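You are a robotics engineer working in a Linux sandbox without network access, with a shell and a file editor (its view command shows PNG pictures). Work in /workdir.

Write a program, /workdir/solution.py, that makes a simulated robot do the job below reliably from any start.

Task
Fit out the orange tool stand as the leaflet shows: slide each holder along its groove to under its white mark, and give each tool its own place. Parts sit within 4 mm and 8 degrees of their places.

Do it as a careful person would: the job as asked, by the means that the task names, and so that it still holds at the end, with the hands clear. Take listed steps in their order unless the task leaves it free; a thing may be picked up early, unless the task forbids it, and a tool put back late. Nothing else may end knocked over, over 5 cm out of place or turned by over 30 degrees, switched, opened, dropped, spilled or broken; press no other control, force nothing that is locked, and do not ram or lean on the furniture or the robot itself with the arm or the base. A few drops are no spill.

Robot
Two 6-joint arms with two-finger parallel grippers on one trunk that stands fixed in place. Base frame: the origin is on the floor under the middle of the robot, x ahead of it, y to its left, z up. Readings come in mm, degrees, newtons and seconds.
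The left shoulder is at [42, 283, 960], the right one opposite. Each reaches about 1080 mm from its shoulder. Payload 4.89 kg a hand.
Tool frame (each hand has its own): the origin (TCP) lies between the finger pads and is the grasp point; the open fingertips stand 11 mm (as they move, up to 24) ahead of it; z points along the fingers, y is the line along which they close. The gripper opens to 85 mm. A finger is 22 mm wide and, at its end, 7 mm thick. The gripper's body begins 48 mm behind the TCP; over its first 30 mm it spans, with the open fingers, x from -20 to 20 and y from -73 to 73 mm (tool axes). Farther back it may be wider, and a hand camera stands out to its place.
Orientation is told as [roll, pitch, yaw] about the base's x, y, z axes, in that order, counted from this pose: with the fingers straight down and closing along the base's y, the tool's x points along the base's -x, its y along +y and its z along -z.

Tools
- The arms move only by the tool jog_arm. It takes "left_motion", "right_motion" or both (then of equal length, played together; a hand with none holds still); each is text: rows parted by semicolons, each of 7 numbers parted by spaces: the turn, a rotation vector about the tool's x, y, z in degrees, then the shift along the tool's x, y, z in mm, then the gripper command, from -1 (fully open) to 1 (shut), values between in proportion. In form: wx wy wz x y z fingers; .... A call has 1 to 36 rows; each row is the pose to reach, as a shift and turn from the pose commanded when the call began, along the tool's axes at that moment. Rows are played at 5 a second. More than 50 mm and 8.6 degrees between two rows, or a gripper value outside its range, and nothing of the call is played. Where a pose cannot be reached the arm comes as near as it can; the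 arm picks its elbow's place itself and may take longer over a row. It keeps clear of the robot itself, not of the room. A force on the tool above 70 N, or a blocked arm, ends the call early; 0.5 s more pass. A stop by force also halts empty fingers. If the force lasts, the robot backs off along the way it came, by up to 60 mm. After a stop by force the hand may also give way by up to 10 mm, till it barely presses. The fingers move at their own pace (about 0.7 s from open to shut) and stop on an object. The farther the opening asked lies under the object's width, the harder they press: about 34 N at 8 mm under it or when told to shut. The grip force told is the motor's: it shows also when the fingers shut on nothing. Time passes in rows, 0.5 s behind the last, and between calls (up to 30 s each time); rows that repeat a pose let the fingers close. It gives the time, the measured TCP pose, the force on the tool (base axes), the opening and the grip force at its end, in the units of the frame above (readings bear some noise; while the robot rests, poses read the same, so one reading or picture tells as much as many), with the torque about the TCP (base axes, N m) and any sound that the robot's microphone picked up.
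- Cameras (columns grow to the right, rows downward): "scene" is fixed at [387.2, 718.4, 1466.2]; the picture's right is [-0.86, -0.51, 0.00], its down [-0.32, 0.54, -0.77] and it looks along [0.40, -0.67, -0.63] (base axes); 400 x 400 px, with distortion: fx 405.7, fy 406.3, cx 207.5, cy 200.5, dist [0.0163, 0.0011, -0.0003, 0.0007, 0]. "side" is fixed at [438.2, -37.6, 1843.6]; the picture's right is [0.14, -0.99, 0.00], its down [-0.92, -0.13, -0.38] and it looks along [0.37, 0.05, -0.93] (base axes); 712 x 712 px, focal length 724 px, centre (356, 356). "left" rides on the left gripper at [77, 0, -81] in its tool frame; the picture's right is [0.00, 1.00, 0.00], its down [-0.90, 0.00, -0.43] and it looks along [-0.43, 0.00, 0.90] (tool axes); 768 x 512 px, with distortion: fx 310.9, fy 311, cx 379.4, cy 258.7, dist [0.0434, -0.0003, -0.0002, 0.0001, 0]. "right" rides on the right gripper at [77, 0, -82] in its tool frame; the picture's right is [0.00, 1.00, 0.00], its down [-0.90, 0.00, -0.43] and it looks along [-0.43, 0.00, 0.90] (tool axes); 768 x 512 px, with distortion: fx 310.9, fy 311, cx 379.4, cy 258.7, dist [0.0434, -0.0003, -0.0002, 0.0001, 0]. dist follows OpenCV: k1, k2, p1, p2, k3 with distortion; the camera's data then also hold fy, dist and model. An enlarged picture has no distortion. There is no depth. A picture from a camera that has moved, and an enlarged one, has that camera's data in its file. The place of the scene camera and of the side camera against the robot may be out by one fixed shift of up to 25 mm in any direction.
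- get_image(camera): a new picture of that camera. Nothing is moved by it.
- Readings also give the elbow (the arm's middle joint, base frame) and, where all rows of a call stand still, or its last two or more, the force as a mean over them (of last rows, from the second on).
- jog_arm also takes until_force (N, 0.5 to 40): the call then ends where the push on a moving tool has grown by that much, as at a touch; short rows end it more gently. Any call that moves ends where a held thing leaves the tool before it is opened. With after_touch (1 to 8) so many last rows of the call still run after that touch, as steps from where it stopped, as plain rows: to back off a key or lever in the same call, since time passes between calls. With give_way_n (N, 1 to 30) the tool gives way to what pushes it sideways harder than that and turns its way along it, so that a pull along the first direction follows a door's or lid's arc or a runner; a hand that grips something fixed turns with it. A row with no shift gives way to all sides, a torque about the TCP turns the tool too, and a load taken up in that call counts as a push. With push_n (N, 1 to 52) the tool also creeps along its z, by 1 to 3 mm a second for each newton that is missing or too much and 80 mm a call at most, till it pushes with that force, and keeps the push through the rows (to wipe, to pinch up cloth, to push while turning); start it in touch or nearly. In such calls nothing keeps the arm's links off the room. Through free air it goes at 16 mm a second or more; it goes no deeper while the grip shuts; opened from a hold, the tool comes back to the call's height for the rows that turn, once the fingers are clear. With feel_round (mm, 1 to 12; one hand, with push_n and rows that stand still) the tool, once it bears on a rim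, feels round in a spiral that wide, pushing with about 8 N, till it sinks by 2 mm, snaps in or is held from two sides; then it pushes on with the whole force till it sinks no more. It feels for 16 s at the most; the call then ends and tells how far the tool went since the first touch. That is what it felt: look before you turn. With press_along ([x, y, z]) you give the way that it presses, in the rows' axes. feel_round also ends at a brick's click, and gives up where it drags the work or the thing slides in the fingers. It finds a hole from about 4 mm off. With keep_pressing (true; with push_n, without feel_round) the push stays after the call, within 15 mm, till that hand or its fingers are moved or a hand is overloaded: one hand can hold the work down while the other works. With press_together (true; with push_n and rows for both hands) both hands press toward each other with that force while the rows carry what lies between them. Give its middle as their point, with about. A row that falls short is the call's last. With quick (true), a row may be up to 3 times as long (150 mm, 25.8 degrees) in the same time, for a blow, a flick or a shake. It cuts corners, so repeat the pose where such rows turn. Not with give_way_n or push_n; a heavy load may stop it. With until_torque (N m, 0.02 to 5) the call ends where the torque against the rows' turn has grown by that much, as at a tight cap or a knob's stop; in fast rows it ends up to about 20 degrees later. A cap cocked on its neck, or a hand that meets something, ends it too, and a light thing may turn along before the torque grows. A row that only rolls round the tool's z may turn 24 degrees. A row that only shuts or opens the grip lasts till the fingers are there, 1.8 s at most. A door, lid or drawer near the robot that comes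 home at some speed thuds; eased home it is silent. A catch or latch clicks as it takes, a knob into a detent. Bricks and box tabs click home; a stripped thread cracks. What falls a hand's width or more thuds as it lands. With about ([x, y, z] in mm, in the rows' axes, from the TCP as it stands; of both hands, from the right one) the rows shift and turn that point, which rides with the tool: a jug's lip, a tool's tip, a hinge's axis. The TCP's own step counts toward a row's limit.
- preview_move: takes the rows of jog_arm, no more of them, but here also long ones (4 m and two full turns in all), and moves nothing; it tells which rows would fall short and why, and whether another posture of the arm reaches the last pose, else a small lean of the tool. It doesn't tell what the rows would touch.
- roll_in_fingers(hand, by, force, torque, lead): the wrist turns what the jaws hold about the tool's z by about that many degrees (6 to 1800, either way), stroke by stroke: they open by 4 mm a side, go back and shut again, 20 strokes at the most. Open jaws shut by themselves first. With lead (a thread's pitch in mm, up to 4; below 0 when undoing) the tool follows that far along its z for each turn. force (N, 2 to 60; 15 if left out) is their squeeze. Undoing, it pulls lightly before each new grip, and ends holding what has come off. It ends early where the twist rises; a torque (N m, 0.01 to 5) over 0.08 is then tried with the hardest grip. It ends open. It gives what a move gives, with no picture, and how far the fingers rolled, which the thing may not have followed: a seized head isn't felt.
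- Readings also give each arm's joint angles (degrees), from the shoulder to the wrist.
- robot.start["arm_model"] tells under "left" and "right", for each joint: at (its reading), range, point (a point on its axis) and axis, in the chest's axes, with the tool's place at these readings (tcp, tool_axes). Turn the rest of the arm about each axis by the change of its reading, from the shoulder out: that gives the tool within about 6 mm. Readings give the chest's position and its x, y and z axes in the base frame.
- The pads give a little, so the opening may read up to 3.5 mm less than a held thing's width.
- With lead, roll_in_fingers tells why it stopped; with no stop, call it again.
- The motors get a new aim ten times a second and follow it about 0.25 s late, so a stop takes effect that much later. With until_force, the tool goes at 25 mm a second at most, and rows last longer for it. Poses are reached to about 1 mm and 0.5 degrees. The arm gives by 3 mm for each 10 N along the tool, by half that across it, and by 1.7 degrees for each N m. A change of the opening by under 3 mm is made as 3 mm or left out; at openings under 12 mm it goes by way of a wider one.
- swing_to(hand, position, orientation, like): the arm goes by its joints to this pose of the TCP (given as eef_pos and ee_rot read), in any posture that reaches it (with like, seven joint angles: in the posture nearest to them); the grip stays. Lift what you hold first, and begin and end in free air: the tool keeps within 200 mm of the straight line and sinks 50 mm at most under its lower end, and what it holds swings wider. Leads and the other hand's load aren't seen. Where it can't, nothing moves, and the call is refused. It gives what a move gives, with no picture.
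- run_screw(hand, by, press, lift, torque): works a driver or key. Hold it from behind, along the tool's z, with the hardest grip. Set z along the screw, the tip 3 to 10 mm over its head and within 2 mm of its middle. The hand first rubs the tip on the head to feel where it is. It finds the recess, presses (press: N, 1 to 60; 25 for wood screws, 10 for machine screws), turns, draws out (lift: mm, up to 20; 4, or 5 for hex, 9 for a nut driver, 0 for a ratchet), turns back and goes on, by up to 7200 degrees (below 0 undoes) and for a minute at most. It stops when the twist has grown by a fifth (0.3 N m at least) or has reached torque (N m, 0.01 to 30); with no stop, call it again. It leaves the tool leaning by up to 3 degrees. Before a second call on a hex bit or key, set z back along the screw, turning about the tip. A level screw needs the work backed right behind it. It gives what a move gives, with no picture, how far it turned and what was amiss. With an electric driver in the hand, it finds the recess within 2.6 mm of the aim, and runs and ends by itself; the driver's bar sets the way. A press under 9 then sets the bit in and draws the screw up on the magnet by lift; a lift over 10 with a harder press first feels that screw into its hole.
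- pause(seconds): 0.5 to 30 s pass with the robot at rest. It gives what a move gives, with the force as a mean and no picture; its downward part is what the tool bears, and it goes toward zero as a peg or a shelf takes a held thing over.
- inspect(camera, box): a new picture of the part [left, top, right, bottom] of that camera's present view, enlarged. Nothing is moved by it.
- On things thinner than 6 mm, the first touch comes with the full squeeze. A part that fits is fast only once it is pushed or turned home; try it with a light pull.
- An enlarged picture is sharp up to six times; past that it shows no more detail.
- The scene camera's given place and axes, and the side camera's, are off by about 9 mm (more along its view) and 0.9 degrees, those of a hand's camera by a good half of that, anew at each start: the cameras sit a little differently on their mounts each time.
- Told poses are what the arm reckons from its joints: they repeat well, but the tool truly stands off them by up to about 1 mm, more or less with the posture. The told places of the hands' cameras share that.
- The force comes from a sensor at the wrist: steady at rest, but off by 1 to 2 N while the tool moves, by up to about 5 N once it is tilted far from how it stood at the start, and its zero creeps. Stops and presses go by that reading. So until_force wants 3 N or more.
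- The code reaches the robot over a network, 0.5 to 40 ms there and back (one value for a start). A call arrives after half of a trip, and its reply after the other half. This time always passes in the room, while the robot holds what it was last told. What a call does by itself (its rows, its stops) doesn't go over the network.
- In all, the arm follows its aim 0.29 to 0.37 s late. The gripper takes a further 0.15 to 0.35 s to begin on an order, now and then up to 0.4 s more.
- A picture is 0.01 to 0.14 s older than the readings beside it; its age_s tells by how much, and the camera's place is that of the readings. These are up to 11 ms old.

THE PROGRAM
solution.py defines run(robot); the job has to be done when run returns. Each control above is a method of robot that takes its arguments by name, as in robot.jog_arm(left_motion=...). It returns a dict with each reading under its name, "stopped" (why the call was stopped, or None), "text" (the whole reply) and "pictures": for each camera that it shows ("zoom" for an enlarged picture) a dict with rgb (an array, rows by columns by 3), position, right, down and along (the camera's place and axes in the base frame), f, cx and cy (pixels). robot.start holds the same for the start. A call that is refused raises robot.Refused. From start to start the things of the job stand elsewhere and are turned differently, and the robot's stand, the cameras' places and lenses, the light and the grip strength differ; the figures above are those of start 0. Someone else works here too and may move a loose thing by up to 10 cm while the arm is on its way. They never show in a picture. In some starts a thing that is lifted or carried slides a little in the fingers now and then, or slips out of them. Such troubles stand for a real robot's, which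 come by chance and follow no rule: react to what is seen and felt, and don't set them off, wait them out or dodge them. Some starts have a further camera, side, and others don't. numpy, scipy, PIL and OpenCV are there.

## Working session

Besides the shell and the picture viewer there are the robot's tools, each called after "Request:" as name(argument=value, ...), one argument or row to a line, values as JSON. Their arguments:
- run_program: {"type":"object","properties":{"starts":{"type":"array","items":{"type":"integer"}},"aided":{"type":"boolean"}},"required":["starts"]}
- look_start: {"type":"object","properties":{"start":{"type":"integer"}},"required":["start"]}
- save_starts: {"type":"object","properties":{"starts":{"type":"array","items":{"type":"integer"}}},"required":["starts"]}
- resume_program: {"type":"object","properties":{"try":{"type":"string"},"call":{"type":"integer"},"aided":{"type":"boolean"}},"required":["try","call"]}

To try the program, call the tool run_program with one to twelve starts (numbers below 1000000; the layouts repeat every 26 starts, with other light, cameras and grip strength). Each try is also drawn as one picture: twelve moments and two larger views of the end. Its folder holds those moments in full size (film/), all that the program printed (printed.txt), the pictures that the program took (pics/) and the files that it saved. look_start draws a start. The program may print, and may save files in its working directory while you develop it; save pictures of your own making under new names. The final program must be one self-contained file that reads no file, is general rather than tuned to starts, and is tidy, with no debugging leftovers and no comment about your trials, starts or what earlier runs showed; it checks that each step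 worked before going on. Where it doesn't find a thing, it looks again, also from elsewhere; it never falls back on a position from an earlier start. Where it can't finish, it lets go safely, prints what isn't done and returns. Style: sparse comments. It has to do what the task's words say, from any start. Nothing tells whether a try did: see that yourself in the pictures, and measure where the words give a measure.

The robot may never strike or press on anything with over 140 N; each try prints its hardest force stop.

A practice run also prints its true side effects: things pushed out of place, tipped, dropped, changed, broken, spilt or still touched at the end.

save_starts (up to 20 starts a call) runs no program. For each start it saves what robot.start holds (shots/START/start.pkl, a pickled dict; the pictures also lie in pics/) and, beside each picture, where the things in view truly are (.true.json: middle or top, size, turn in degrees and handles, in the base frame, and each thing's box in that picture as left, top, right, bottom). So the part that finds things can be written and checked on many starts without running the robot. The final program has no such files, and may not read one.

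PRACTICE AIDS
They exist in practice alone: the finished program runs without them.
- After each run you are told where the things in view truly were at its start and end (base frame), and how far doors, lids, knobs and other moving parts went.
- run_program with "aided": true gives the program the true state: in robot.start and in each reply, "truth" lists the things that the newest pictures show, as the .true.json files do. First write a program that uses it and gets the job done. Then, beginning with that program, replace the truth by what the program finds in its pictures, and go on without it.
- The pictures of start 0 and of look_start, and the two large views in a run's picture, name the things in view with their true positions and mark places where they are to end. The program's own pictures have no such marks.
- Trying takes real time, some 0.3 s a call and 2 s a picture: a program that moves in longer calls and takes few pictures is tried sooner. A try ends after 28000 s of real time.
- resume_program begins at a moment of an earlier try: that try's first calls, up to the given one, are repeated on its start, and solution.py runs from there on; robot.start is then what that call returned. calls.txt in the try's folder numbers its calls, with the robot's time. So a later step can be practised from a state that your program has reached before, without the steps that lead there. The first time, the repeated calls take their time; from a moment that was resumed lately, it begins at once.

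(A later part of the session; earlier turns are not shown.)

```bash
cd /workdir && cat src/a_geom.py src/b_stand.py src/c_arm.py src/d_parts.py
```

```text
"""Fits out the slatwall tool stand in the order of its leaflet. Lengths in mm, angles in degrees."""
import contextlib
import copy
import functools
import itertools

import cv2
import numpy as np
from scipy.optimize import least_squares
from scipy.sparse.csgraph import dijkstra
from scipy.spatial import ConvexHull
from scipy.spatial.distance import cdist
from scipy.spatial.transform import Rotation

HANDS = ("left", "right")
EX, EY, EZ = np.eye(3)


# ---------------------------------------------------------------- frames

def pose(R=None, p=(0, 0, 0)):
    T = np.eye(4)
    if R is not None:
        T[:3, :3] = R
    T[:3, 3] = p
    return T


def shift(x, y=None, z=None):
    return pose(None, x if y is None else (x, y, z))


def turn(axis, degrees):
    return pose(cv2.Rodrigues(np.radians(degrees) * np.asarray(axis, float))[0])


def twist(v):
    """Pose from a rotation vector in radians and a shift."""
    return pose(cv2.Rodrigues(np.array(v[:3], float))[0], v[3:])


def twists(v):
    """Poses from rows of a rotation vector in degrees and a shift."""
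    T = np.tile(np.eye(4), (len(v), 1, 1))
    T[:, :3, :3], T[:, :3, 3] = Rotation.from_rotvec(v[:, :3], degrees=True).as_matrix(), v[:, 3:]
    return T


def rotvec(R):
    return Rotation.from_matrix(R[:3, :3]).as_rotvec()


def inv(T):
    return np.linalg.inv(T)


def apply(T, points):
    """Moves points by a pose, or by each of a stack of poses."""
    origin = T[:3, 3] if T.ndim == 2 else T[..., None, :3, 3]
    return np.asarray(points) @ np.swapaxes(T[..., :3, :3], -1, -2) + origin


def norm(v):
    return np.sqrt(np.einsum("...i,...i", v, v))


def unit(v):
    return np.asarray(v, float) / np.maximum(norm(v), 1e-9)[..., None]


def angle(a, b):
    return np.degrees(np.arccos(np.clip(unit(a) @ unit(b), -1, 1)))


def apart(A, B):
    """Distance and angle between two poses."""
    cos = (np.sum(A[:3, :3] * B[:3, :3]) - 1) / 2
    return norm(A[:3, 3] - B[:3, 3]), np.degrees(np.arccos(np.clip(cos, -1, 1)))


def blend(A, B, n):
    """n poses on the straight way from A (left out) to B."""
    w = rotvec(A[:3, :3].T @ B[:3, :3])
    return [pose(A[:3, :3] @ cv2.Rodrigues(w * s)[0], A[:3, 3] + s * (B[:3, 3] - A[:3, 3]))
            for s in np.arange(1, n + 1) / n]


def swing(a, b):
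    """The least turn that takes direction a to direction b."""
    axis = np.cross(a, b)
    if norm(axis) < 1e-9:
        axis = np.cross(a, EX if abs(a[0]) < 0.9 else EY)
    return turn(unit(axis), angle(a, b))


# ---------------------------------------------------------------- shapes

class Solid:
    """A convex body with its faces, its edges and a bounding box or cylinder."""

    def __init__(self, points, frame=np.eye(4), round_=False):
        local = np.asarray(points, float)
        self.corners = apply(frame, local)
        hull = ConvexHull(self.corners)
        faces = hull.equations
        self.planes = np.unique(faces.round(3), axis=0)
        self.edges = []
        for i, (triangle, others) in enumerate(zip(hull.simplices, hull.neighbors)):
            for k, j in enumerate(others):
                if j > i and faces[i, :3] @ faces[j, :3] < 0.9999:
                    self.edges.append((*np.delete(triangle, k), faces[i, :3], faces[j, :3]))
        low, high = local.min(0), local.max(0)
        self.frame, self.half, self.round = frame @ shift((low + high) / 2), (high - low) / 2, round_
        if round_:
            self.half[:2] = self.half[:2].max()


def box(x, y, z, frame=np.eye(4)):
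    return Solid(list(itertools.product(x, y, z)), frame)


def ring(radius, z, sides=24):
    a = np.arange(sides) * 2 * np.pi / sides
    return np.c_[radius * np.cos(a), radius * np.sin(a), np.full(sides, float(z))]


def lathe(*profile, sides=24, frame=np.eye(4)):
    return Solid(np.vstack([ring(r, z, sides) for r, z in profile]), frame, True)


def outline(x, y, z, radius):
    """A level rectangle with rounded corners."""
    points = []
    for k, (i, j) in enumerate([(1, 1), (0, 1), (0, 0), (1, 0)]):
        a = np.radians(90 * k + np.linspace(0, 90, 5))
        middle = np.array([x[i] - radius * (2 * i - 1), y[j] - radius * (2 * j - 1), z])
        points.append(middle + radius * np.c_[np.cos(a), np.sin(a), 0 * a])
    return np.vstack(points)


class Shape:
    """Convex solids and closed lines on their faces, sampled along the edges. Plain solids show no edges;
    the lines of an orange shape run clockwise round its orange."""

    def __init__(self, solids, lines=(), spacing=3.0, plain=(), orange=False):
        self.solids, self.orange = list(solids) + list(plain), orange
        corners, edges = [], []
        for solid in solids:
            edges += [(a + len(corners), b + len(corners), m, n) for a, b, m, n in solid.edges]
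            corners += list(solid.corners)
        for points, normal in lines:
            k = len(corners)
            edges += [(k + i, k + (i + 1) % len(points), normal, normal) for i in range(len(points) - (len(points) == 2))]
            corners += list(points)
        self.corners = np.array(corners, float)
        self.extent = np.vstack([s.corners for s in self.solids])
        self.low, self.high = self.extent.min(0), self.extent.max(0)
        self.middle = (self.low + self.high) / 2
        self.radius = norm(self.extent - self.middle).max()
        if not edges:
            return
        a, b, m, n = (np.array(column) for column in zip(*edges))
        length = norm(self.corners[b] - self.corners[a])
        count = np.ceil(length / spacing).astype(int)
        edge = np.repeat(np.arange(len(a)), count)
        self.share = np.concatenate([(np.arange(c) + 0.5) / c for c in count])[:, None]
        self.ends = a[edge], b[edge]
        self.points = self.corners[a[edge]] * (1 - self.share) + self.corners[b[edge]] * self.share
        self.along = unit(self.corners[b] - self.corners[a])[edge]
        self.normals = m[edge].astype(float), n[edge].astype(float)
        bend = np.sum(m * n, axis=1)[edge]
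        self.sharp = (bend < 0.8) | (bend > 0.99999)
        self.weight = (length / count)[edge] / spacing
        m, n = self.normals
        self.weight[self.contains(self.points + 0.2 * m - 0.1 * n) | self.contains(self.points + 0.2 * n - 0.1 * m)] = 0

    def contains(self, points):
        return np.any([np.all(points @ s.planes[:, :3].T + s.planes[:, 3] < 0, axis=-1) for s in self.solids], axis=0)

    def distance(self, points):
        """Signed distance from the solids' bounds."""
        least = np.inf
        for solid in self.solids:
            local = np.abs((points - solid.frame[:3, 3]) @ solid.frame[:3, :3])
            if solid.round:
                local[..., 0] = local[..., 1] = np.hypot(local[..., 0], local[..., 1])
            out = (local - solid.half)[..., int(solid.round):]
            least = np.minimum(least, norm(np.maximum(out, 0)) + np.minimum(out.max(axis=-1), 0))
        return least

    def balls(self):
        """Rows of x, y, z and radius that fill the solids."""
        rows = []
        for solid in self.solids:
            r = np.clip(solid.half.min(), 3.5, 13)
            span = np.maximum(solid.half - 0.8 * r, 0) * (solid.half > 1.05 * r)
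            grid = np.array(list(itertools.product(*(np.linspace(-s, s, int(np.ceil(1.3 * s / r)) + 1) for s in span))))
            if solid.round:
                grid[:, :2] *= np.minimum(span[0] / np.maximum(norm(grid[:, :2]), 1e-6), 1)[:, None]
            rows.append(np.c_[apply(solid.frame, grid), np.full(len(grid), r)])
        return np.vstack(rows)

    def hides(self, eye, points, slack=0.4):
        """Which points lie behind or inside this shape, seen from eye (all in its own frame)."""
        hidden = np.zeros(len(points), bool)
        rays = points - eye
        reach = np.clip(rays @ (self.middle - eye) / np.sum(rays * rays, axis=1), 0, 1)
        near = np.flatnonzero(norm(eye + reach[:, None] * rays - self.middle) < self.radius)
        for solid in self.solids if len(near) else ():
            start = solid.planes[:, :3] @ eye + solid.planes[:, 3] + slack
            rate = rays[near] @ solid.planes[:, :3].T
            rate[np.abs(rate) < 1e-9] = 1e-9
            t = -start / rate
            enter = np.where(rate < 0, t, 0).max(axis=1)
            leave = np.where(rate > 0, t, 1).min(axis=1)
            hidden[near] |= np.maximum(enter, 0) < np.minimum(leave, 1)
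        return hidden

    def visible(self, eye):
        """Indices of the edge samples that show from eye."""
        a, b = (np.sum((eye - self.points) * n, axis=1) > 0 for n in self.normals)
        index = np.flatnonzero(np.where(self.sharp, a | b, a ^ b) & (self.weight > 0))
        return index[~self.hides(eye, self.points[index])]


# ---------------------------------------------------------------- the stand and the bench
# The stand's frame lies on the bench under the middle of the board's face: x into the board, y left, z up.

BOARD_END, BOARD_TOP = 230.0, 240.0
BOTTOM_GROOVE, MIDDLE_GROOVE, TOP_GROOVE = GROOVES = 48.7, 126.7, 204.7
MARKS = {"pocket": (-125.0, BOTTOM_GROOVE), "walnut rack": (35.0, MIDDLE_GROOVE), "beech rack": (160.0, TOP_GROOVE),
         "inner peg": (-75.0, TOP_GROOVE), "outer peg": (-178.0, TOP_GROOVE)}
MARK_CENTRES = np.array([(0, y, z + 20) for y, z in MARKS.values()])
BENCH_LOW, BENCH_HIGH = np.array([-282.0, -451.0]), np.array([205.0, 720.0])


def face_line(y, z):
    return np.array([(0, y[0], z[0]), (0, y[1], z[0]), (0, y[1], z[1]), (0, y[0], z[1])], float), -EX


def board_shape():
    levels = [4.0] + [z + d for z in GROOVES for d in (-1.3, 8.6)] + [BOARD_TOP]
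    slats = [face_line((-BOARD_END, BOARD_END), levels[i:i + 2]) for i in range(0, 8, 2)]
    marks = [face_line((y + 11, y - 11), (z - 7, z + 7)) for _, y, z in MARK_CENTRES]
    return Shape([], slats + marks, plain=[box((0, 18), (-BOARD_END, BOARD_END), (4, BOARD_TOP))], orange=True)


def plain(*solids):
    return Shape([], plain=solids)


def furniture():
    """What stands fixed around the board."""
    feet = [box((-121, 41), (y - 12, y + 12), (0, 5)) for y in (-195, 195)]
    posts = [box((18, 38), (y - 12, y + 12), (0, 232)) for y in (-195, 195)]
    leaflet = box((0, 60), (-252, 252), (-10, 305), shift(211, 0, 123) @ turn(EY, 27.8))
    holes = [(ring(7.7, 45) + (-46, 346 + y, 0), EZ) for y in (-58, 0, 58)]
    return {"bench": plain(box((-282, 411), (-451, 1400), (-60, 0))),
            "wall": plain(box((435, 600), (-1500, 1500), (0, 1500))),
            "board": board_shape(),
            "feet": Shape(feet),
            "posts": Shape(posts),
            "shelf": plain(box((208, 460), (-245, 245), (0, 110)), leaflet),
            "block": Shape([box((-66, -26), (261, 431), (0, 45))], holes),
            "disc stand": Shape([box((-115, -75), (-419, -315), (0, 26))]),
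            "clamp post": plain(box((-5, 45), (480, 530), (0, 142))),
            "bowl kit": plain(box((-240, -125), (483, 960), (0, 24)), box((-125, -85), (572, 960), (0, 24)),
                              lathe((66, 0), (66, 42), frame=shift(10, 635, 0)), box((-125, 65), (738, 960), (0, 50))),
            "bowl leaflet": plain(box((150, 420), (610, 1100), (0, 300)))}


# ---------------------------------------------------------------- the arms
# Joint angles are reckoned for the left arm; the right one is its mirror image.

SHOULDER = np.array([60.0, 420.0, 960.0])
JOINT_LOW = np.array([-100.0, -60, 9, -60, -158, -172])
JOINT_HIGH = np.array([110.0, 108, 158, 268, 158, 172])
LEAST_BEND = 16.0
FLIP = {"left": np.eye(4), "right": np.diag([1.0, -1, 1, 1])}
FINGERS_DOWN = pose(np.diag([-1.0, 1, -1]))
CAMERA = shift(77, 0, -81) @ turn(EY, -25.45) @ turn(EZ, 90)
WIDE_OPEN = 85.0


def chain(q):
    """For rows of joint angles: elbow, forearm's end, wrist, the elbow's axis and the tool's pose."""
    q1, q2, q3, q4, q5, q6 = np.radians(q).T[..., None]
    u, v = np.cos(q1) * EX - np.sin(q1) * EY, np.sin(q1) * EX + np.cos(q1) * EY
    elbow = SHOULDER + 425 * (np.sin(q2) * u + np.cos(q2) * EZ)
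    end = elbow + 392 * (np.sin(q2 + q3) * u + np.cos(q2 + q3) * EZ)
    a = q2 + q3 - q4
    w = np.cos(a) * u - np.sin(a) * EZ
    wrist = end - 134 * v + 100 * w
    z = -np.sin(q5) * (np.sin(a) * u + np.cos(a) * EZ) - np.cos(q5) * v
    x = np.sin(q6) * np.cross(z, w) - np.cos(q6) * w
    T = np.tile(np.eye(4), (len(q), 1, 1))
    T[:, :3] = np.stack([x, np.cross(z, x), z, wrist + 242 * z], axis=-1)
    return elbow, end, wrist, v, T


def tool_poses(hand, q):
    return FLIP[hand] @ chain(np.atleast_2d(q))[-1] @ FLIP[hand]


def joints(hand, T, bend=1):
    """Joint angles for a stack of tool poses with the wrist bent the usual way (1) or the other (-1); NaN where there
    are none."""
    T = FLIP[hand] @ np.reshape(T, (-1, 4, 4)) @ FLIP[hand]
    x, z = T[:, :3, 0], T[:, :3, 2]
    wrist = T[:, :3, 3] - 242 * z - SHOULDER
    with np.errstate(invalid="ignore"):
        q1 = -np.arctan2(wrist[:, 1], wrist[:, 0]) - np.arcsin(134 / norm(wrist[:, :2]))
        u = np.c_[np.cos(q1), -np.sin(q1), 0 * q1]
        q5 = bend * np.arccos(np.sum(z * np.cross(u, EZ), axis=1))
        a = np.arctan2(-bend * np.sum(z * u, axis=1), -bend * z[:, 2])
        w = np.cos(a)[:, None] * u - np.sin(a)[:, None] * EZ
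        q6 = np.arctan2(np.sum(x * np.cross(z, w), axis=1), -np.sum(x * w, axis=1))
        end = wrist - 100 * w
        out, up = np.sum(end * u, axis=1), end[:, 2]
        q3 = np.arccos((out ** 2 + up ** 2 - 425 ** 2 - 392 ** 2) / (2 * 425 * 392))
        q2 = np.arctan2(out, up) - np.arctan2(392 * np.sin(q3), 425 + 392 * np.cos(q3))
        q = np.degrees(np.c_[q1, q2, q3, (q2 + q3 - a + 1.2) % (2 * np.pi) - 1.2, q5, q6])
        q[~np.all((q >= JOINT_LOW) & (q <= JOINT_HIGH), axis=1) | (np.abs(q[:, 4]) < LEAST_BEND)] = np.nan
    return q


def reachable(hand, T):
    return ~np.isnan(joints(hand, T)[:, 0]) | ~np.isnan(joints(hand, T, -1)[:, 0])


def strain(q):
    """Grows from 0 toward 1 as a joint nears its limit or the arm or its wrist stretches out."""
    room = np.minimum(q - JOINT_LOW, JOINT_HIGH - q) / (10, 8, 25, 10, 15, 6)
    return np.clip(1 - np.minimum(room.min(axis=-1), (np.abs(q[..., 4]) - LEAST_BEND) / 15), 0, 1)


def fingertip(opening):
    return np.sqrt(57.5 ** 2 - (opening / 2 - 5.7) ** 2) - 33


def gripper_balls(opening):
    """The gripper with its camera as rows of x, y, z and radius."""
    y, tip = opening / 2, fingertip(opening)
    outer, knuckle = (y + 19, tip - 51), (56 + 0.07 * opening, -64 - 0.27 * opening)
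    links = [((y + 3.75, tip - 3.75), (y + 3.75, tip - 34), 7, (-7.3, -2.4, 2.4, 7.3), 3.75),
             ((y + 0.6, tip - 0.6), (y + 6.9, tip - 0.6), 2, (-10.4, 0, 10.4), 0.6),
             ((y + 9, tip - 12.5), outer, 6, (-6, 0, 6), 6.5),
             ((13.2, -77.5), (y + 7.5, tip - 44.5), 5, (-13, 0, 13), 6.5),
             (outer, knuckle, 4, (-4, 4), 9), (knuckle, (34, -86), 3, (0,), 12)]
    rows = [(x, side * b, c, r) for start, end, count, across, r in links
            for b, c in np.linspace(start, end, count) for x in across for side in (-1, 1)]
    rows += [(0, b, -69, 20) for b in (-20, 0, 20)] + [(0, 0, c, 39) for c in (-108, -128, -150)]
    return np.array(rows + [(84, 0, -98, 24), (57, 0, -113, 22), (-44, 0, -105, 25)])


GRIPPER, FINGER_BALLS = np.array([gripper_balls(w) for w in np.arange(86.0)]), 104


def gripper(opening):
    return GRIPPER[np.clip(np.round(opening), 0, 85).astype(int)]


def moved(T, balls):
    """Balls moved by a pose or by each of a stack of poses."""
    centres = apply(T, balls[..., :3])
    return np.concatenate([centres, np.broadcast_to(balls[..., 3:], centres.shape[:-1] + (1,))], axis=-1)


def arm_balls(hand, q):
    """The links of the arm for rows of joint angles, from the shoulder out."""
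    elbow, end, wrist, v, T = chain(q)
    z, knee = T[:, :3, 2], end - 134 * v
    links = [(SHOULDER - 138 * v, elbow - 138 * v, 7, 64), (elbow - 70 * v, elbow, 2, 62),
             (elbow - 7 * v, end - 7 * v, 11, 45), (end + 14 * v, knee, 5, 44),
             (1.22 * knee - 0.22 * wrist, wrist, 4, 44), (wrist - 22 * z, wrist + 68 * z, 4, 43)]
    centres = np.concatenate([np.linspace(a, b, n, axis=1) for a, b, n, _ in links], axis=1)
    radii = np.concatenate([np.full(n, r) for _, _, n, r in links])
    return np.dstack([centres * np.diag(FLIP[hand])[:3], np.tile(radii, (len(q), 1))])


def ball_gaps(a, b):
    """The least gap between two sets of balls, for each of a stack of them."""
    return (norm(a[..., None, :3] - b[..., None, :, :3]) - a[..., None, 3] - b[..., None, :, 3]).min(axis=(-1, -2))


FAR = 30.0


class Body:
    """A shape and, once it has been seen, its pose in the base frame."""

    def __init__(self, name, shape, T=None):
        self.name, self.shape, self.T = name, shape, T


def gaps(balls, bodies):
    """For each of a stack of ball sets, its gap to each body, up to FAR."""
    result = np.full((len(balls), len(bodies)), FAR)
    if not balls.size:
        return result
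    reach = balls[..., 3:] + FAR
    low, high = balls[..., :3] - reach, balls[..., :3] + reach
    lowest, highest = low.min(axis=1), high.max(axis=1)
    for k, body in enumerate(bodies):
        extent = apply(body.T, body.shape.extent)
        a, b = extent.min(0), extent.max(0)
        rows = np.flatnonzero(np.all((lowest < b) & (highest > a), axis=1))
        if len(rows):
            i, j = np.nonzero(low[rows, :, 2] < b[2])
            i = rows[i]
            near = np.all((low[i, j] < b) & (high[i, j] > a), axis=1)
            i, j = i[near], j[near]
            np.minimum.at(result[:, k], i, body.shape.distance(apply(inv(body.T), balls[i, j, :3])) - balls[i, j, 3])
    return result


# ---------------------------------------------------------------- the parts
# A holder's frame has the stand's axes when it hangs, and starts at the lower edge of its back plate.

NECK, PEG_HEIGHT, HOLE_DEPTH, HOLE_PITCH = 35.8, 14.0, -27.5, 38.0
SPARE = 14.0


def hung(name, y):
    """A holder's pose in the stand's frame when it hangs in its groove."""
    return shift(0, y, MARKS[name][1] - NECK - 0.65) @ turn(EY, -1.45)


def tongue(width):
    y = (-width / 2, width / 2)
    return [box((-1.6, 0), y, (0, NECK + 1.6)), box((-1.6, 7.9), y, (NECK, NECK + 1.6)), box((6.3, 7.9), y, (NECK, 51.5))]


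def rack_shape(height, bore):
    holes = [(ring(bore, z) + (HOLE_DEPTH, y, 0), normal)
             for y in (-HOLE_PITCH, 0, HOLE_PITCH) for z, normal in ((height, EZ), (0, -EZ))]
    return Shape([box((-45.6, -1.6), (-56, 56), (0, height)), *tongue(70)], holes)


def pocket_shape():
    body = Solid(np.vstack([outline((-43.6, -1.6), (-31, 31), z, 4) for z in (0, 31.7)]))
    return Shape([body, *tongue(50)], [(outline((-41.2, -4), (-28.6, 28.6), 31.7, 1.6), EZ)])


def peg_shape():
    axis = shift(0, 0, PEG_HEIGHT) @ turn(EY, -90)
    return Shape([lathe((6.5, 1.6), (6.5, 54), frame=axis), lathe((6.5, 52), (8.5, 54), (8.5, 59), (5, 61.8), frame=axis),
                  *tongue(34)], spacing=2)


def centre_shape(*head):
    return Shape([lathe((5, 0), (6, 1.5), (7, 40))] + [lathe(*profile) for profile in head], spacing=2)


def tool_shape(*shaft):
    handle = lathe((8, 11.2), (12.3, 20), (12.3, 66), (8.5, 74), sides=6)
    return Shape([handle, lathe((7.75, 0), (7.75, 11.2)), lathe(*shaft, sides=12)])


def cork_shape(radius=3.0):
    inner = np.array([14, 25, 33]) - radius
    signs = np.array(list(itertools.product((-1, 1), repeat=3)))
    bulge = unit(np.array([p for p in itertools.product((0, 0.45, 1), repeat=3) if max(p) == 1]))
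    body = Solid(np.vstack([sign * (inner + radius * bulge) for sign in signs]))
    ridges = [(np.array([a, b]) * inner + radius * unit(a + b), unit(a + b))
              for a, b in itertools.combinations(signs, 2) if a @ b == 1]
    return Shape([body], ridges)


def ring_shape(outer, inner, thickness):
    z = thickness / 2
    return Shape([lathe((outer, -z), (outer, z), sides=36)], [(ring(inner, z), EZ), (ring(inner, -z), -EZ)])


def spins(count, *flips):
    """The turns about z, and the half turns about other axes, that leave a part as it was."""
    turns = [turn(EZ, 360 * k / count) for k in range(count)]
    return np.array(turns + [T @ turn(axis, 180) for axis in flips for T in turns])


class Model:
    """A kind of part. paint is its colour against the bench's and the spread of that, seen at the core points.
    It is laid out with the direction down downward, if propped in a stand then so far over the bench.
    A grip is a middle, a closing axis, a width and a cost."""

    def __init__(self, shape, paint, core, down, grips, symmetries=spins(1), propped=0):
        self.shape, self.paint, self.core, self.grips = shape, np.array(paint), np.array(core, float), grips
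        self.symmetries, self.balls = symmetries, shape.balls()
        self.round, self.propped = len(symmetries) >= 24, propped
        self.rests = self.resting_poses(down)
        self.rests[0][2, 3] += propped

    def resting_poses(self, down):
        """The poses in which it can stay on the bench with its core over the origin, the usual one first."""
        planes = ConvexHull(self.shape.extent).equations
        middle = np.average(self.balls[:, :3], axis=0, weights=self.balls[:, 3] ** 2)
        feet = middle - (planes @ np.r_[middle, 1])[:, None] * planes[:, :3]
        steady = planes[(feet @ planes[:, :3].T + planes[:, 3]).max(axis=1) < 0.3, :3]
        downs = [min(steady, key=lambda normal: angle(normal, down)) if np.max(steady @ down) > 0.99 else down]
        for normal in steady:
            if np.max(self.symmetries[:, :3, :3] @ normal @ np.transpose(downs)) < 0.96:
                downs.append(normal)
        turns = [swing(normal, -EZ) for normal in downs]
        return [shift(*-apply(T, self.core).mean(axis=0)[:2], -apply(T, self.shape.extent)[:, 2].min()) @ T for T in turns]

    def outlines(self):
        """For each of DIRECTIONS, evenly picked edge points that show from there, and the edges' directions."""
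        rows = []
        for direction in DIRECTIONS:
            index = self.shape.visible(self.shape.middle + 300 * direction)
            length = np.cumsum(self.shape.weight[index] * norm(np.cross(self.shape.along[index], direction)))
            rows.append(index[np.searchsorted(length, (np.arange(40) + 0.5) / 40 * length[-1])])
        return self.shape.points[rows].astype(np.float32), self.shape.along[rows].astype(np.float32)

    def grasps(self):
        """Tool poses in the part's frame, one of each symmetric set, with their widths and costs."""
        rows, known = [], set()
        x, z = np.meshgrid(np.arange(-10, 11, 2.0), np.arange(-35, 0, 2.0))
        for middle, axis, width, cost in self.grips:
            pads = np.array([np.c_[x.ravel(), np.full(x.size, y), z.ravel() + fingertip(width)] for y in (-width / 2, width / 2)])
            hand = np.vstack([gripper(width + 4), gripper(width + SPARE), moved(shift(0, 0, -20), gripper(width + SPARE))])
            for tilt, spin, depth in itertools.product(range(0, 360, 15), (0, 180), (1, 4, 7.5, 12, 17)):
                T = shift(middle) @ swing(EY, axis) @ turn(EY, tilt) @ turn(EZ, spin) @ shift(0, 0, depth - fingertip(width))
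                key = min(map(tuple, (self.symmetries @ T)[:, :3].reshape(-1, 12).round(2)))
                touch = min(self.shape.distance(apply(T, pads)) < 1.5, key=sum)
                if key not in known and sum(touch) > 17 and np.min(self.shape.distance(apply(T, hand[:, :3])) - hand[:, 3]) > 0.5:
                    weak = 60 / sum(touch) + (5 / z.ravel()[touch].mean()) ** 4
                    rows.append((T, width, cost + weak + 4 * (1 - self.in_sight(inv(T), width)) ** 2))
                known.add(key)
        return tuple(map(np.array, zip(*rows)))

    def lifting_costs(self):
        """The grasps' costs, raised for those that do not come from above when the part rests as usual."""
        grasps, _, own = self.grasps
        down = -self.rests[0][2, :3] @ self.symmetries[:, :3, :3]
        steep = np.max(grasps[:, :3, 2] @ down.T - np.abs(grasps[:, :3, 1] @ down.T), axis=1)
        return own + 12 * np.maximum(0.6 - steep, 0)

    def in_sight(self, hold, width):
        """The share of the part's outline that the camera of the hand that holds it sees."""
        eye = CAMERA[:3, 3]
        side = np.argmax(DIRECTIONS @ (apply(inv(hold), eye) - self.shape.middle))
        points = apply(hold, self.outlines[0][side])
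        local = apply(inv(CAMERA), points)
        seen = np.all(np.abs(local[:, :2]) < local[:, 2:] * (1.15, 0.75), axis=1) & ~behind(gripper(width)[:-3], eye, points)
        return np.mean(seen & ~self.shape.hides(apply(inv(hold), eye), self.outlines[0][side]))


def directions(count):
    z, a = np.linspace(-1, 1, 2 * count + 1)[1::2], 2.39996 * np.arange(count)
    return np.c_[np.sqrt(1 - z * z) * np.cos(a), np.sqrt(1 - z * z) * np.sin(a), z]


DIRECTIONS = directions(120)


def rack_model(height, bore, paint):
    grips = [((-23.6, side * y, height / 2), EX, 44, 0) for y in (47, 51) for side in (-1, 1)]
    grips += [((-30, y, height / 2), EZ, height, 1) for y in (-44, -19, 19, 44)]
    grips += [((-0.8, 0, 40), EY, 70, 3), ((-18.85, 0, height - 2), EX, 53.5, 2)]
    return Model(rack_shape(height, bore), paint, [(-30, y, 12) for y in (-47, -19, 19, 47)], -EZ, grips)


def centre_model(paint, width, levels, *head):
    grips = [((0, 0, z), EY, width, 0) for z in levels] + [((0, 0, 24), EY, 13.2, 1)]
    return Model(centre_shape(*head), paint, [(0, 0, 50), (0, 0, 60)], -EZ, grips, spins(24))


def tool_model(paint, *shaft):
    grips = [((0, 0, z), EX, 24.6, 0) for z in (36, 50)]
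    return Model(tool_shape(*shaft), paint, [(0, 0, z) for z in (25, 40, 55)], -EY, grips, spins(6))


def models():
    wood = (0, 0.085, 0.075), (0.3, 0.035, 0.04)
    return {
        "red tool": tool_model([(-0.8, 0.92, -0.15), (0.4, 0.25, 0.12)], (2, 0), (2, -50), (0.3, -60)),
        "green tool": tool_model([(0, -0.7, 0.2), (0.35, 0.2, 0.15)], (2.25, 0), (2.25, -65), (0.3, -75)),
        "blue tool": tool_model([(-0.35, -0.52, -0.78), (0.35, 0.15, 0.15)], (3, 0), (1.6, -85)),
        "tape": Model(ring_shape(38, 25, 24), [(0.1, 0, 0.5), (0.5, 0.08, 0.25)], ring(31.5, 0, 8), -EZ,
                      [((0, 0, 0), EY, 76, 0)], spins(24, EX)),
        "disc": Model(ring_shape(50, 13, 12), [(-0.8, 0.25, 0.04), (0.5, 0.15, 0.08)], ring(35, 0, 8), -EX,
                      [((0, y, 0), EZ, 12, 0) for y in (28, 33)], spins(24), 5.5),
        "gold centre": centre_model([(-0.35, 0.16, 0.7), (0.45, 0.14, 0.25)], 24.8, (63,), [(10.4, 40), (10.4, 60)],
                                    [(10.4, 58), (12.4, 60), (12.4, 70)], [(2, 70), (0.3, 75)]),
        "walnut rack": rack_model(27.7, 7.6, [(-0.8, 0.07, -0.11), (0.4, 0.06, 0.08)]),
        "pocket": Model(pocket_shape(), [(-0.7, -0.13, -0.22), (0.4, 0.08, 0.12)], [(-24, y, 16) for y in (-15, 0, 15)], -EZ,
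                        [((-25, 0, 18), EY, 62, 0), ((-21.8, 0, 15), EX, 43.6, 1), ((-17.85, 0, 30), EX, 51.5, 2)]),
        "beech rack": rack_model(21.7, 4.5, wood),
        "cork block": Model(cork_shape(), wood,
                            [(0, y, z) for y in (-10, 10) for z in (-15, 15)], -EX,
                            [((0, 0, z), axis, width, 0) for z in (5, 19) for axis, width in ((EY, 50), (EX, 28))]
                            + [((0, 0, 0), EZ, 66, 0)], spins(2, EX)),
        "black centre": centre_model([(-1.2, -0.04, -0.11), (0.45, 0.08, 0.1)], 21.8, (54,),
                                     [(10.9, 40), (10.9, 63.7), (8, 67)], [(8, 66), (8, 74)], [(2, 74), (0.3, 79)]),
        "silver centre": centre_model([(-0.43, -0.03, -0.09), (0.25, 0.07, 0.09)], 24, (52,), [(12, 40), (12, 60), (0.3, 80)]),
        "peg": Model(peg_shape(), wood, [(x, 0, PEG_HEIGHT) for x in (-22, -36, -50)], -EZ,
                     [((-30, 0, PEG_HEIGHT), axis, 13, 0) for axis in (EY, EZ)] + [((-0.8, 0, 28), EY, 34, 2)])}


class Part(Body):
    def __init__(self, name, model):
        super().__init__(name, model.shape)
        self.model, self.placed, self.last_seen, self.tenants = model, False, None, []

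    @property
    def contents(self):
        return [part for part in self.tenants if part.placed]

    @property
    def upright(self):
        """Whether it rests firmly in its usual way."""
        return not self.model.propped and np.max(self.T[2, :3] @ self.model.symmetries[:, :3, :3] @ self.model.rests[0][2, :3]) > 0.99

    def move(self, T):
        for part in self.contents:
            part.T = T @ inv(self.T) @ part.T
        self.T = T

    @property
    def middle(self):
        return apply(self.T, self.shape.middle)

    def off(self, T):
        """How far it is from a pose, in mm and degrees, whichever way round it may be."""
        degrees = min(apart(self.T @ S, T)[1] for S in self.model.symmetries)
        if len(self.model.symmetries) >= 6:
            degrees = min(angle(self.T[:3, :3] @ S[:3, 2], T[:3, 2]) for S in self.model.symmetries)
        return norm(self.middle - apply(T, self.shape.middle)), degrees
```

```bash
cd /workdir && cat src/e_vision.py src/f_search.py
```

```text
# ---------------------------------------------------------------- pictures

class View:
    """An undistorted picture, the tool's pose, the error of the camera's seat and the robot's balls before it."""

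    def __init__(self, picture, tool, mount, balls):
        self.rgb = np.ascontiguousarray(picture["rgb"], np.uint8)
        self.f, self.centre = float(picture["f"]), np.array([picture["cx"], picture["cy"]], float)
        self.tool, self.mount, self.balls, self.size = tool, mount, balls, np.array(self.rgb.shape[1::-1])
        r, g, b = cv2.split(16 * np.sqrt(cv2.GaussianBlur(self.rgb.astype(np.float32), (0, 0), 0.7) + 4))
        self.tone = cv2.merge([(r + 2 * g + b) / 4, 1.2 * (r - g), 0.8 * ((r + g) / 2 - b)])
        self.noise = np.median(norm(self.tone[2::4, ::4] - self.tone[:-2:4, ::4])) / 2

    @property
    def T(self):
        return self.tool @ CAMERA @ self.mount

    def project(self, points):
        local = apply(inv(self.T), points)
        return local[..., :2] / np.maximum(local[..., 2:], 1.0) * self.f + self.centre

    def shows(self, points, others=()):
        """Which points are in the picture and behind neither the robot nor the other bodies."""
        pixels, eye = self.project(points), self.T[:3, 3]
        seen = np.all((pixels > 4) & (pixels < self.size - 5), axis=1) & ((points - eye) @ self.T[:3, 2] > 20)
        seen[seen] = ~behind(self.balls, eye, points[seen])
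        for body in others:
            back = inv(body.T)
            seen[seen] = ~body.shape.hides(apply(back, eye), apply(back, points[seen]), 0.6)
        return seen


def behind(balls, eye, points):
    """Which points lie behind the balls."""
    centres = balls[:, :3] - eye
    length = norm(points - eye)[:, None]
    along = (points - eye) / length @ centres.T
    inside = (balls[:, 3] + 0.8) ** 2 - norm(centres) ** 2 + along ** 2
    return np.any((inside > 0) & (along > 40) & (along < length), axis=1)


def sample(image, pixels):
    flat = pixels.reshape(-1, 2).astype(np.float32)
    padded = np.resize(flat, (len(flat) // 1024 + 1, 1024, 2))
    values = cv2.remap(image, padded, None, cv2.INTER_LINEAR, borderMode=cv2.BORDER_REPLICATE)
    return values.reshape(-1, *image.shape[2:])[:len(flat)].reshape(pixels.shape[:-1] + image.shape[2:])


class Match:
    """The picture edges that lie near the edges of a posed shape."""

    def __init__(self, view, shape, T, others, reach):
        self.view = view
        index = shape.visible(apply(inv(T), view.T[:3, 3]))
        index = index[view.shows(apply(T, shape.points[index]), others)]
        world = apply(T, shape.points[index])
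        pixels = view.project(world)
        tangent = view.project(world + shape.along[index] @ T[:3, :3].T) - pixels
        scale = view.f / np.maximum(norm(world - view.T[:3, 3]), 1)
        keep = norm(tangent) > 0.15 * scale
        self.index, self.points, self.pixels = index[keep], shape.points[index[keep]], pixels[keep]
        self.weight = (shape.weight[index] * np.minimum(norm(tangent) / scale, 1))[keep]
        if not keep.any():
            return
        self.scale = np.median(scale)
        tangent = unit(tangent[keep])
        self.normal = tangent[:, ::-1] * (1, -1)
        half = int(np.clip(reach * self.scale, 3, 45)) + 2
        steps = np.arange(-half, half + 1)
        line = self.pixels[:, None] + steps[None, :, None] * self.normal[:, None]
        profile = sum(sample(view.tone, line + k * tangent[:, None]) for k in (-3, -1.5, 0, 1.5, 3)) / 5
        change = (profile[:, 2:] - profile[:, :-2]) / 2
        slope = np.maximum(-change[..., 1], 0) if shape.orange else norm(change)
        before, here, after = slope[:, :-2], slope[:, 1:-1], slope[:, 2:]
        peak = np.where((here >= before) & (here > after), here, 0)
        fine = 0.5 * (before - after) / np.minimum(before - 2 * here + after, -1e-6)
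        best = np.argsort(-peak, axis=1)[:, :5]
        self.offset = np.take_along_axis(steps[2:-2] + np.clip(fine, -0.5, 0.5), best, 1)
        floor = 6.0 if shape.orange else max(1.5 * view.noise, 1.2)
        contrast = np.maximum(np.take_along_axis(peak, best, 1) / floor - 0.6, 0) ** 2
        self.strength = contrast / (1 + contrast)

    def pull(self, points, spread):
        """Per sample: the way to the likeliest edge in pixels, the trust in it and how well it fits."""
        gone = np.sum((self.view.project(points) - self.pixels) * self.normal, axis=1)
        miss = self.offset - gone[:, None]
        chance = self.strength * np.exp(-0.5 * (miss / max(spread * self.scale, 0.8)) ** 2)
        total = chance.sum(axis=1) + 1e-9
        return (chance * miss).sum(axis=1) / total, self.weight * total / (total + 0.15), chance.max(axis=1)

    def equations(self, T, centre, spread):
        """Normal equations for a twist of the shape about centre."""
        points, camera = apply(T, self.points), self.view.T
        miss, trust, _ = self.pull(points, spread)
        local = apply(inv(camera), points)
        slope = np.c_[self.normal, -np.sum(self.normal * local[:, :2], axis=1) / local[:, 2]]
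        slope = slope * (self.view.f / local[:, 2:]) @ camera[:3, :3].T
        J = np.c_[np.cross(points - centre, slope), slope]
        trust = trust / (1 + (0.3 * self.scale) ** 2)
        return J.T @ (J * trust[:, None]), J.T @ (trust * miss)


def matches(views, shape, T, others, reach):
    found = [Match(view, shape, T, others, reach) for view in views]
    return [m for m in found if len(m.index) >= 6]


class Fit:
    """Moves a shape onto its edges. freedom has a column for each twist about the pivot that may happen.
    agreement is the share of the visible edges that the pictures confirm, seen their length in samples."""

    def __init__(self, views, shape, T, freedom, others=(), spreads=(3.0, 1.2, 0.5), pivot=None):
        state, self.information = np.zeros(freedom.shape[1]), np.zeros((6, 6))
        self.pivot = shape.middle if pivot is None else pivot
        for spread in spreads:
            found = matches(views, shape, T, others, 2.5 * spread)
            for _ in range(10 if found else 0):
                centre = apply(T, self.pivot)
                self.information, g = map(sum, zip(*(m.equations(T, centre, spread) for m in found)))
                H = freedom.T @ self.information @ freedom + np.eye(len(state))
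                step = 1.3 * np.linalg.solve(H, freedom.T @ g - state)
                state, move = state + step, freedom @ step
                T = shift(centre) @ twist(move) @ shift(-centre) @ T
                if norm(move[3:]) + shape.radius * norm(move[:3]) < 0.02 * spread:
                    break
        self.T, self.seen = T, sum(m.weight.sum() for m in found)
        self.agreement = sum(m.weight @ m.pull(apply(T, m.points), 0.5)[2] for m in found) / (self.seen + 3.0)


def freedoms(turns=(0, 0, 0), shifts=(0, 0, 0), frame=np.eye(4)):
    """Columns for Fit from the degrees and mm that are likely about and along a frame's axes."""
    return np.kron(np.eye(2), frame[:3, :3]) * np.r_[np.radians(turns), shifts]


# ---------------------------------------------------------------- finding the stand

def fixed_view(picture):
    camera = pose(np.transpose([picture[axis] for axis in ("right", "down", "along")]), picture["position"])
    return View(picture, camera @ inv(CAMERA), np.eye(4), np.zeros((0, 4)))


def find_stand(views, rng):
    """The stand's rough pose, where its face covers the most orange and its surroundings the least, or None."""
    y, z = np.meshgrid(np.arange(-242, 243, 22.0), [-12, 15, 35, 70, 110, 150, 190, 230, 255])
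    points = np.c_[0 * y.ravel(), y.ravel(), z.ravel()]
    sign = np.where((np.abs(points[:, 1]) < BOARD_END) & (points[:, 2] > 0) & (points[:, 2] < BOARD_TOP), 1.0, -2.0)
    masks = []
    for view in views:
        r, g, b = cv2.split(cv2.GaussianBlur(view.rgb.astype(np.float32), (0, 0), 1) + 4)
        mask = ((r > 1.42 * g) & (g > 1.3 * b) & (r > 60)).astype(np.float32)
        masks.append(cv2.GaussianBlur(np.pad(mask[1:-1, 1:-1], 1), (0, 0), 2))
    low, high = (450, -700, 715, -120), (1150, 700, 765, 120)
    trials = rng.uniform(low, high, (20000, 4))
    for _ in range(40):
        T = twists(np.c_[np.zeros((len(trials), 2)), trials[:, [3, 0, 1, 2]]])
        score = sum(sample(mask, view.project(apply(T, points))) @ sign * (apply(inv(T), [view.T[:3, 3]])[:, 0, 0] < 0)
                    for view, mask in zip(views, masks))
        best = trials[np.argsort(-score)[:60]]
        a, b, c = best[rng.integers(60, size=(3, 600))]
        trials = np.vstack([best, a + rng.random((600, 1)) * (b - c) + rng.normal(size=(600, 4)) * (2, 2, 1, 0.4)]).clip(low, high)
    return T[np.argmax(score)] if score.max() > 50 else None


def finger_pads():
    face = outline((-10.3, 10.3), (-26.6, 9.5), 0, 1.9)[:, [0, 2, 1]]
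    pads = Shape([Solid(np.vstack([face + 42.4 * side * EY, face + 49.9 * side * EY])) for side in (-1, 1)], spacing=1.5)
    pads.sharp[:] = False
    return pads


def calibrate(views, board, feet, mounts):
    """Fits the stand's pose and the cameras' true seats to the views of the stand and of the open fingers."""
    pads = finger_pads()
    for spreads in (8, 4, 2, 1), (2, 1, 0.5), (1, 0.5):
        sightings = []
        for view in views:
            fit = Fit([view], board.shape, board.T, freedoms((1, 1, 1), (10, 10, 10)), spreads=spreads)
            if fit.seen > 120 and fit.agreement > 0.5:
                sightings.append((view, fit, None, (0.1, 0.5)))
        if not sightings:
            return False
        for view in views if spreads[0] <= 2 else ():
            fit = Fit([view], feet, board.T, freedoms((1, 1, 1), (5, 5, 5)), [board], spreads)
            if fit.seen > 40 and fit.agreement > 0.45:
                sightings.append((view, fit, None, (0.1, 0.5)))
            bare, tool = copy.copy(view), view.tool
            bare.balls = view.balls[:0]
            fit = Fit([bare], pads, tool, freedoms((0.3, 0.3, 0.3), (2, 2, 2)), spreads=spreads + (0.3,))
            if fit.agreement > 0.5:
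                sightings.append((view, fit, tool, (0.3, 0.3)))
        terms = []
        for view, fit, tool, (degrees, mm) in sightings:
            doubt = np.linalg.inv(fit.information + 1e-6 * np.eye(6)) + np.diag([np.radians(degrees)] * 3 + [mm] * 3) ** 2
            terms.append((view, inv(view.T) @ fit.T, fit.pivot, tool, np.linalg.inv(np.linalg.cholesky(doubt))))

        def misses(x):
            mounts[0][:], mounts[1][:], board.T = map(twist, x.reshape(3, 6))
            rows = [x[:12] / np.tile([0.009] * 3 + [5] * 3, 2), x[12:14] / 2e-4]
            for view, relative, pivot, tool, weight in terms:
                seen, T = view.T @ relative, board.T if tool is None else tool
                rows.append(weight @ np.r_[rotvec(seen @ inv(T)), apply(seen, pivot) - apply(T, pivot)])
            return np.concatenate(rows)

        start = np.concatenate([np.r_[rotvec(T), T[:3, 3]] for T in (*mounts, board.T)])
        misses(least_squares(misses, start, loss="cauchy", f_scale=3, x_scale=np.tile([0.003] * 3 + [1] * 3, 3)).x)
    return True


# ---------------------------------------------------------------- finding the parts

def worth(rays, distance):
    """How much a camera at the end of each ray tells: the most from near and from above."""
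    length = norm(rays)
    return np.minimum(distance / length, 1) ** 1.5 * np.clip(rays[..., 2] / length / 0.8, 0, 1) ** 2


def bell(values, mean, spread):
    return np.exp(-0.5 * np.sum(((values - mean) / spread) ** 2, axis=-1)) / np.prod(spread)


class Search:
    """Looks for parts that rest at the cells, which are points on the bench."""

    def __init__(self, views, cells, bench, screens):
        self.cells, self.screens, self.views, self.tints, self.grains, weights = cells, screens, [], [], [], []
        for view in views:
            weight = view.shows(cells + 25 * EZ, screens) * worth(view.T[:3, 3] - cells, 200)
            bare = bench[view.shows(bench, screens)]
            if len(bare) < 8 or not weight.any():
                continue
            r, g, b = cv2.split(np.log(cv2.GaussianBlur(view.rgb.astype(np.float32), (0, 0), 1) + 8))
            tint = cv2.merge([g, r - g, g - b])
            dx, dy = (cv2.Sobel(view.tone, -1, *order) for order in ((1, 0), (0, 1)))
            xx, yy, xy = (np.sum(a * b, axis=2) for a, b in ((dx, dx), (dy, dy), (dx, dy)))
            grain = cv2.merge([xx - yy, 2 * xy]) / (xx + yy + 9 * np.median(xx + yy) + 30)[..., None]
            self.views.append(view)
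            self.tints.append(tint - np.median(sample(tint, view.project(bare)), axis=0))
            self.grains.append(cv2.GaussianBlur(grain, (0, 0), 1.6))
            weights.append(weight)
        weights = np.reshape(weights, (-1, len(cells)))
        self.cover = weights.sum(axis=0)
        weights *= weights > 0.3 * weights.max(axis=0, initial=0)
        self.weights = weights / (weights.sum(axis=0) + 0.02)

    def colour(self, model, cells, points):
        """How well the pictures show the model's paint at points, which have a row for each of the cells."""
        score = np.zeros(points.shape[:-2])
        for view, tint, weight in zip(self.views, self.tints, self.weights[:, cells]):
            seen = sample(tint, view.project(points[weight > 0]))
            mine = bell(seen, *model.paint)
            share = (mine / (mine + bell(seen, (-0.1, 0.005, 0), (0.3, 0.035, 0.045)) + 10)).mean(axis=-1)
            score[weight > 0] += weight[weight > 0, None] * share
        return score

    def edges(self, model, cells, poses):
        """How well the pictures show the model's outline, for each of the cells and each of the poses there."""
        score = np.zeros((len(cells), len(poses)))
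        points, along = model.outlines
        for view, grain, weight in zip(self.views, self.grains, self.weights[:, cells]):
            back, mine = inv(view.T), np.flatnonzero(weight)
            rays = unit(view.T[:3, 3] - self.cells[cells[mine]])
            places = apply(back, self.cells[cells[mine]]).astype(np.float32)
            for k, T in enumerate(poses if len(mine) else ()):
                side = np.argmax(rays @ T[:3, :3] @ DIRECTIONS.T, axis=1)
                R = (back[:3, :3] @ T[:3, :3]).T.astype(np.float32)
                local = (points @ R + (back[:3, :3] @ T[:3, 3]).astype(np.float32))[side] + places[:, None]
                flat, tangent = local[..., :2] / local[..., 2:], (along @ R)[side]
                u, v = np.moveaxis(tangent[..., :2] - flat * tangent[..., 2:], -1, 0)
                seen = sample(grain, flat * view.f + view.centre)
                fit = (seen[..., 0] * (v * v - u * u) - seen[..., 1] * 2 * u * v) / (u * u + v * v + 1e-6)
                score[mine, k] += weight[mine] * fit.mean(axis=1)
        return score

    def guesses(self, model, rest, count):
        """The likeliest poses for one way of resting, apart from each other."""
        def turned(n):
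            same = model.round and abs(rest[2, 2]) > 0.99
            return np.array([turn(EZ, 360 * k / n) @ rest for k in range(1 if same else n)])

        def colour(cells, poses):
            return self.colour(model, cells, self.cells[cells, None, None] + apply(poses, model.core))

        cells = np.arange(len(self.cells))
        cells = np.argsort(-colour(cells, turned(6)).max(axis=1))[:max(len(cells) // 12, 400)]
        poses = turned(int(np.clip(model.shape.radius, 36, 60)))
        score = self.edges(model, cells, poses) * (0.15 + colour(cells, poses))
        found = []
        for _ in range(count):
            i, k = np.unravel_index(np.argmax(score), score.shape)
            if score[i, k] > 0:
                found.append((score[i, k], shift(self.cells[cells[i]]) @ poses[k]))
            near = norm(self.cells[cells] - self.cells[cells[i]]) < 15
            score[np.ix_(near, model.round | (poses[:, 0, :3] @ poses[k, 0, :3] > 0.85))] = 0
        return found

    def judge(self, model, T, others, loose=False):
        """Fits the model near a pose. Returns a score from 0 to 1 and the fitted pose."""
        cell = np.argmin(norm(self.cells - apply(T, model.core).mean(axis=0)))
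        views = [self.views[i] for i in np.argsort(-self.weights[:, cell])[:5] if self.weights[i, cell] > 0]
        tilt = 4 if loose or model.propped else 0
        fit = Fit(views, model.shape, T, freedoms((tilt, tilt, 6), (5, 5, 2)), others)
        colour = self.colour(model, [cell], apply(fit.T, model.core)[None, None])[0, 0]
        return fit.agreement * (0.2 + 0.8 * colour), fit.T

    def find(self, model, others, fallen=False):
        """Score and pose of the best match that is clear of the other bodies."""
        found = []
        for rest in model.rests if fallen else model.rests[:1]:
            found += [(score, T, rest is not model.rests[0]) for score, T in self.guesses(model, rest, 12)]
        found = [guess for guess in sorted(found, key=lambda guess: -guess[0]) if not overlaps(model, guess[1], others, 6)]
        found = [(*self.judge(model, T, others, loose), loose) for _, T, loose in found[:10 if fallen else 5]]
        found = [match for match in found if not overlaps(model, match[1], others, 6)]
        if not found:
            return 0, None
        score, T, loose = max(found, key=lambda match: match[0])
        nearby = [self.judge(model, shift(step) @ T, others, loose) for step in ring(4.5, 0, 4)]
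        return max([(score, T)] + nearby, key=lambda match: match[0])


def overlaps(model, T, bodies, depth):
    return gaps(moved(T, model.balls)[None], [body for body in bodies if body.name not in ("disc stand", "feet")]).min() < -depth
```

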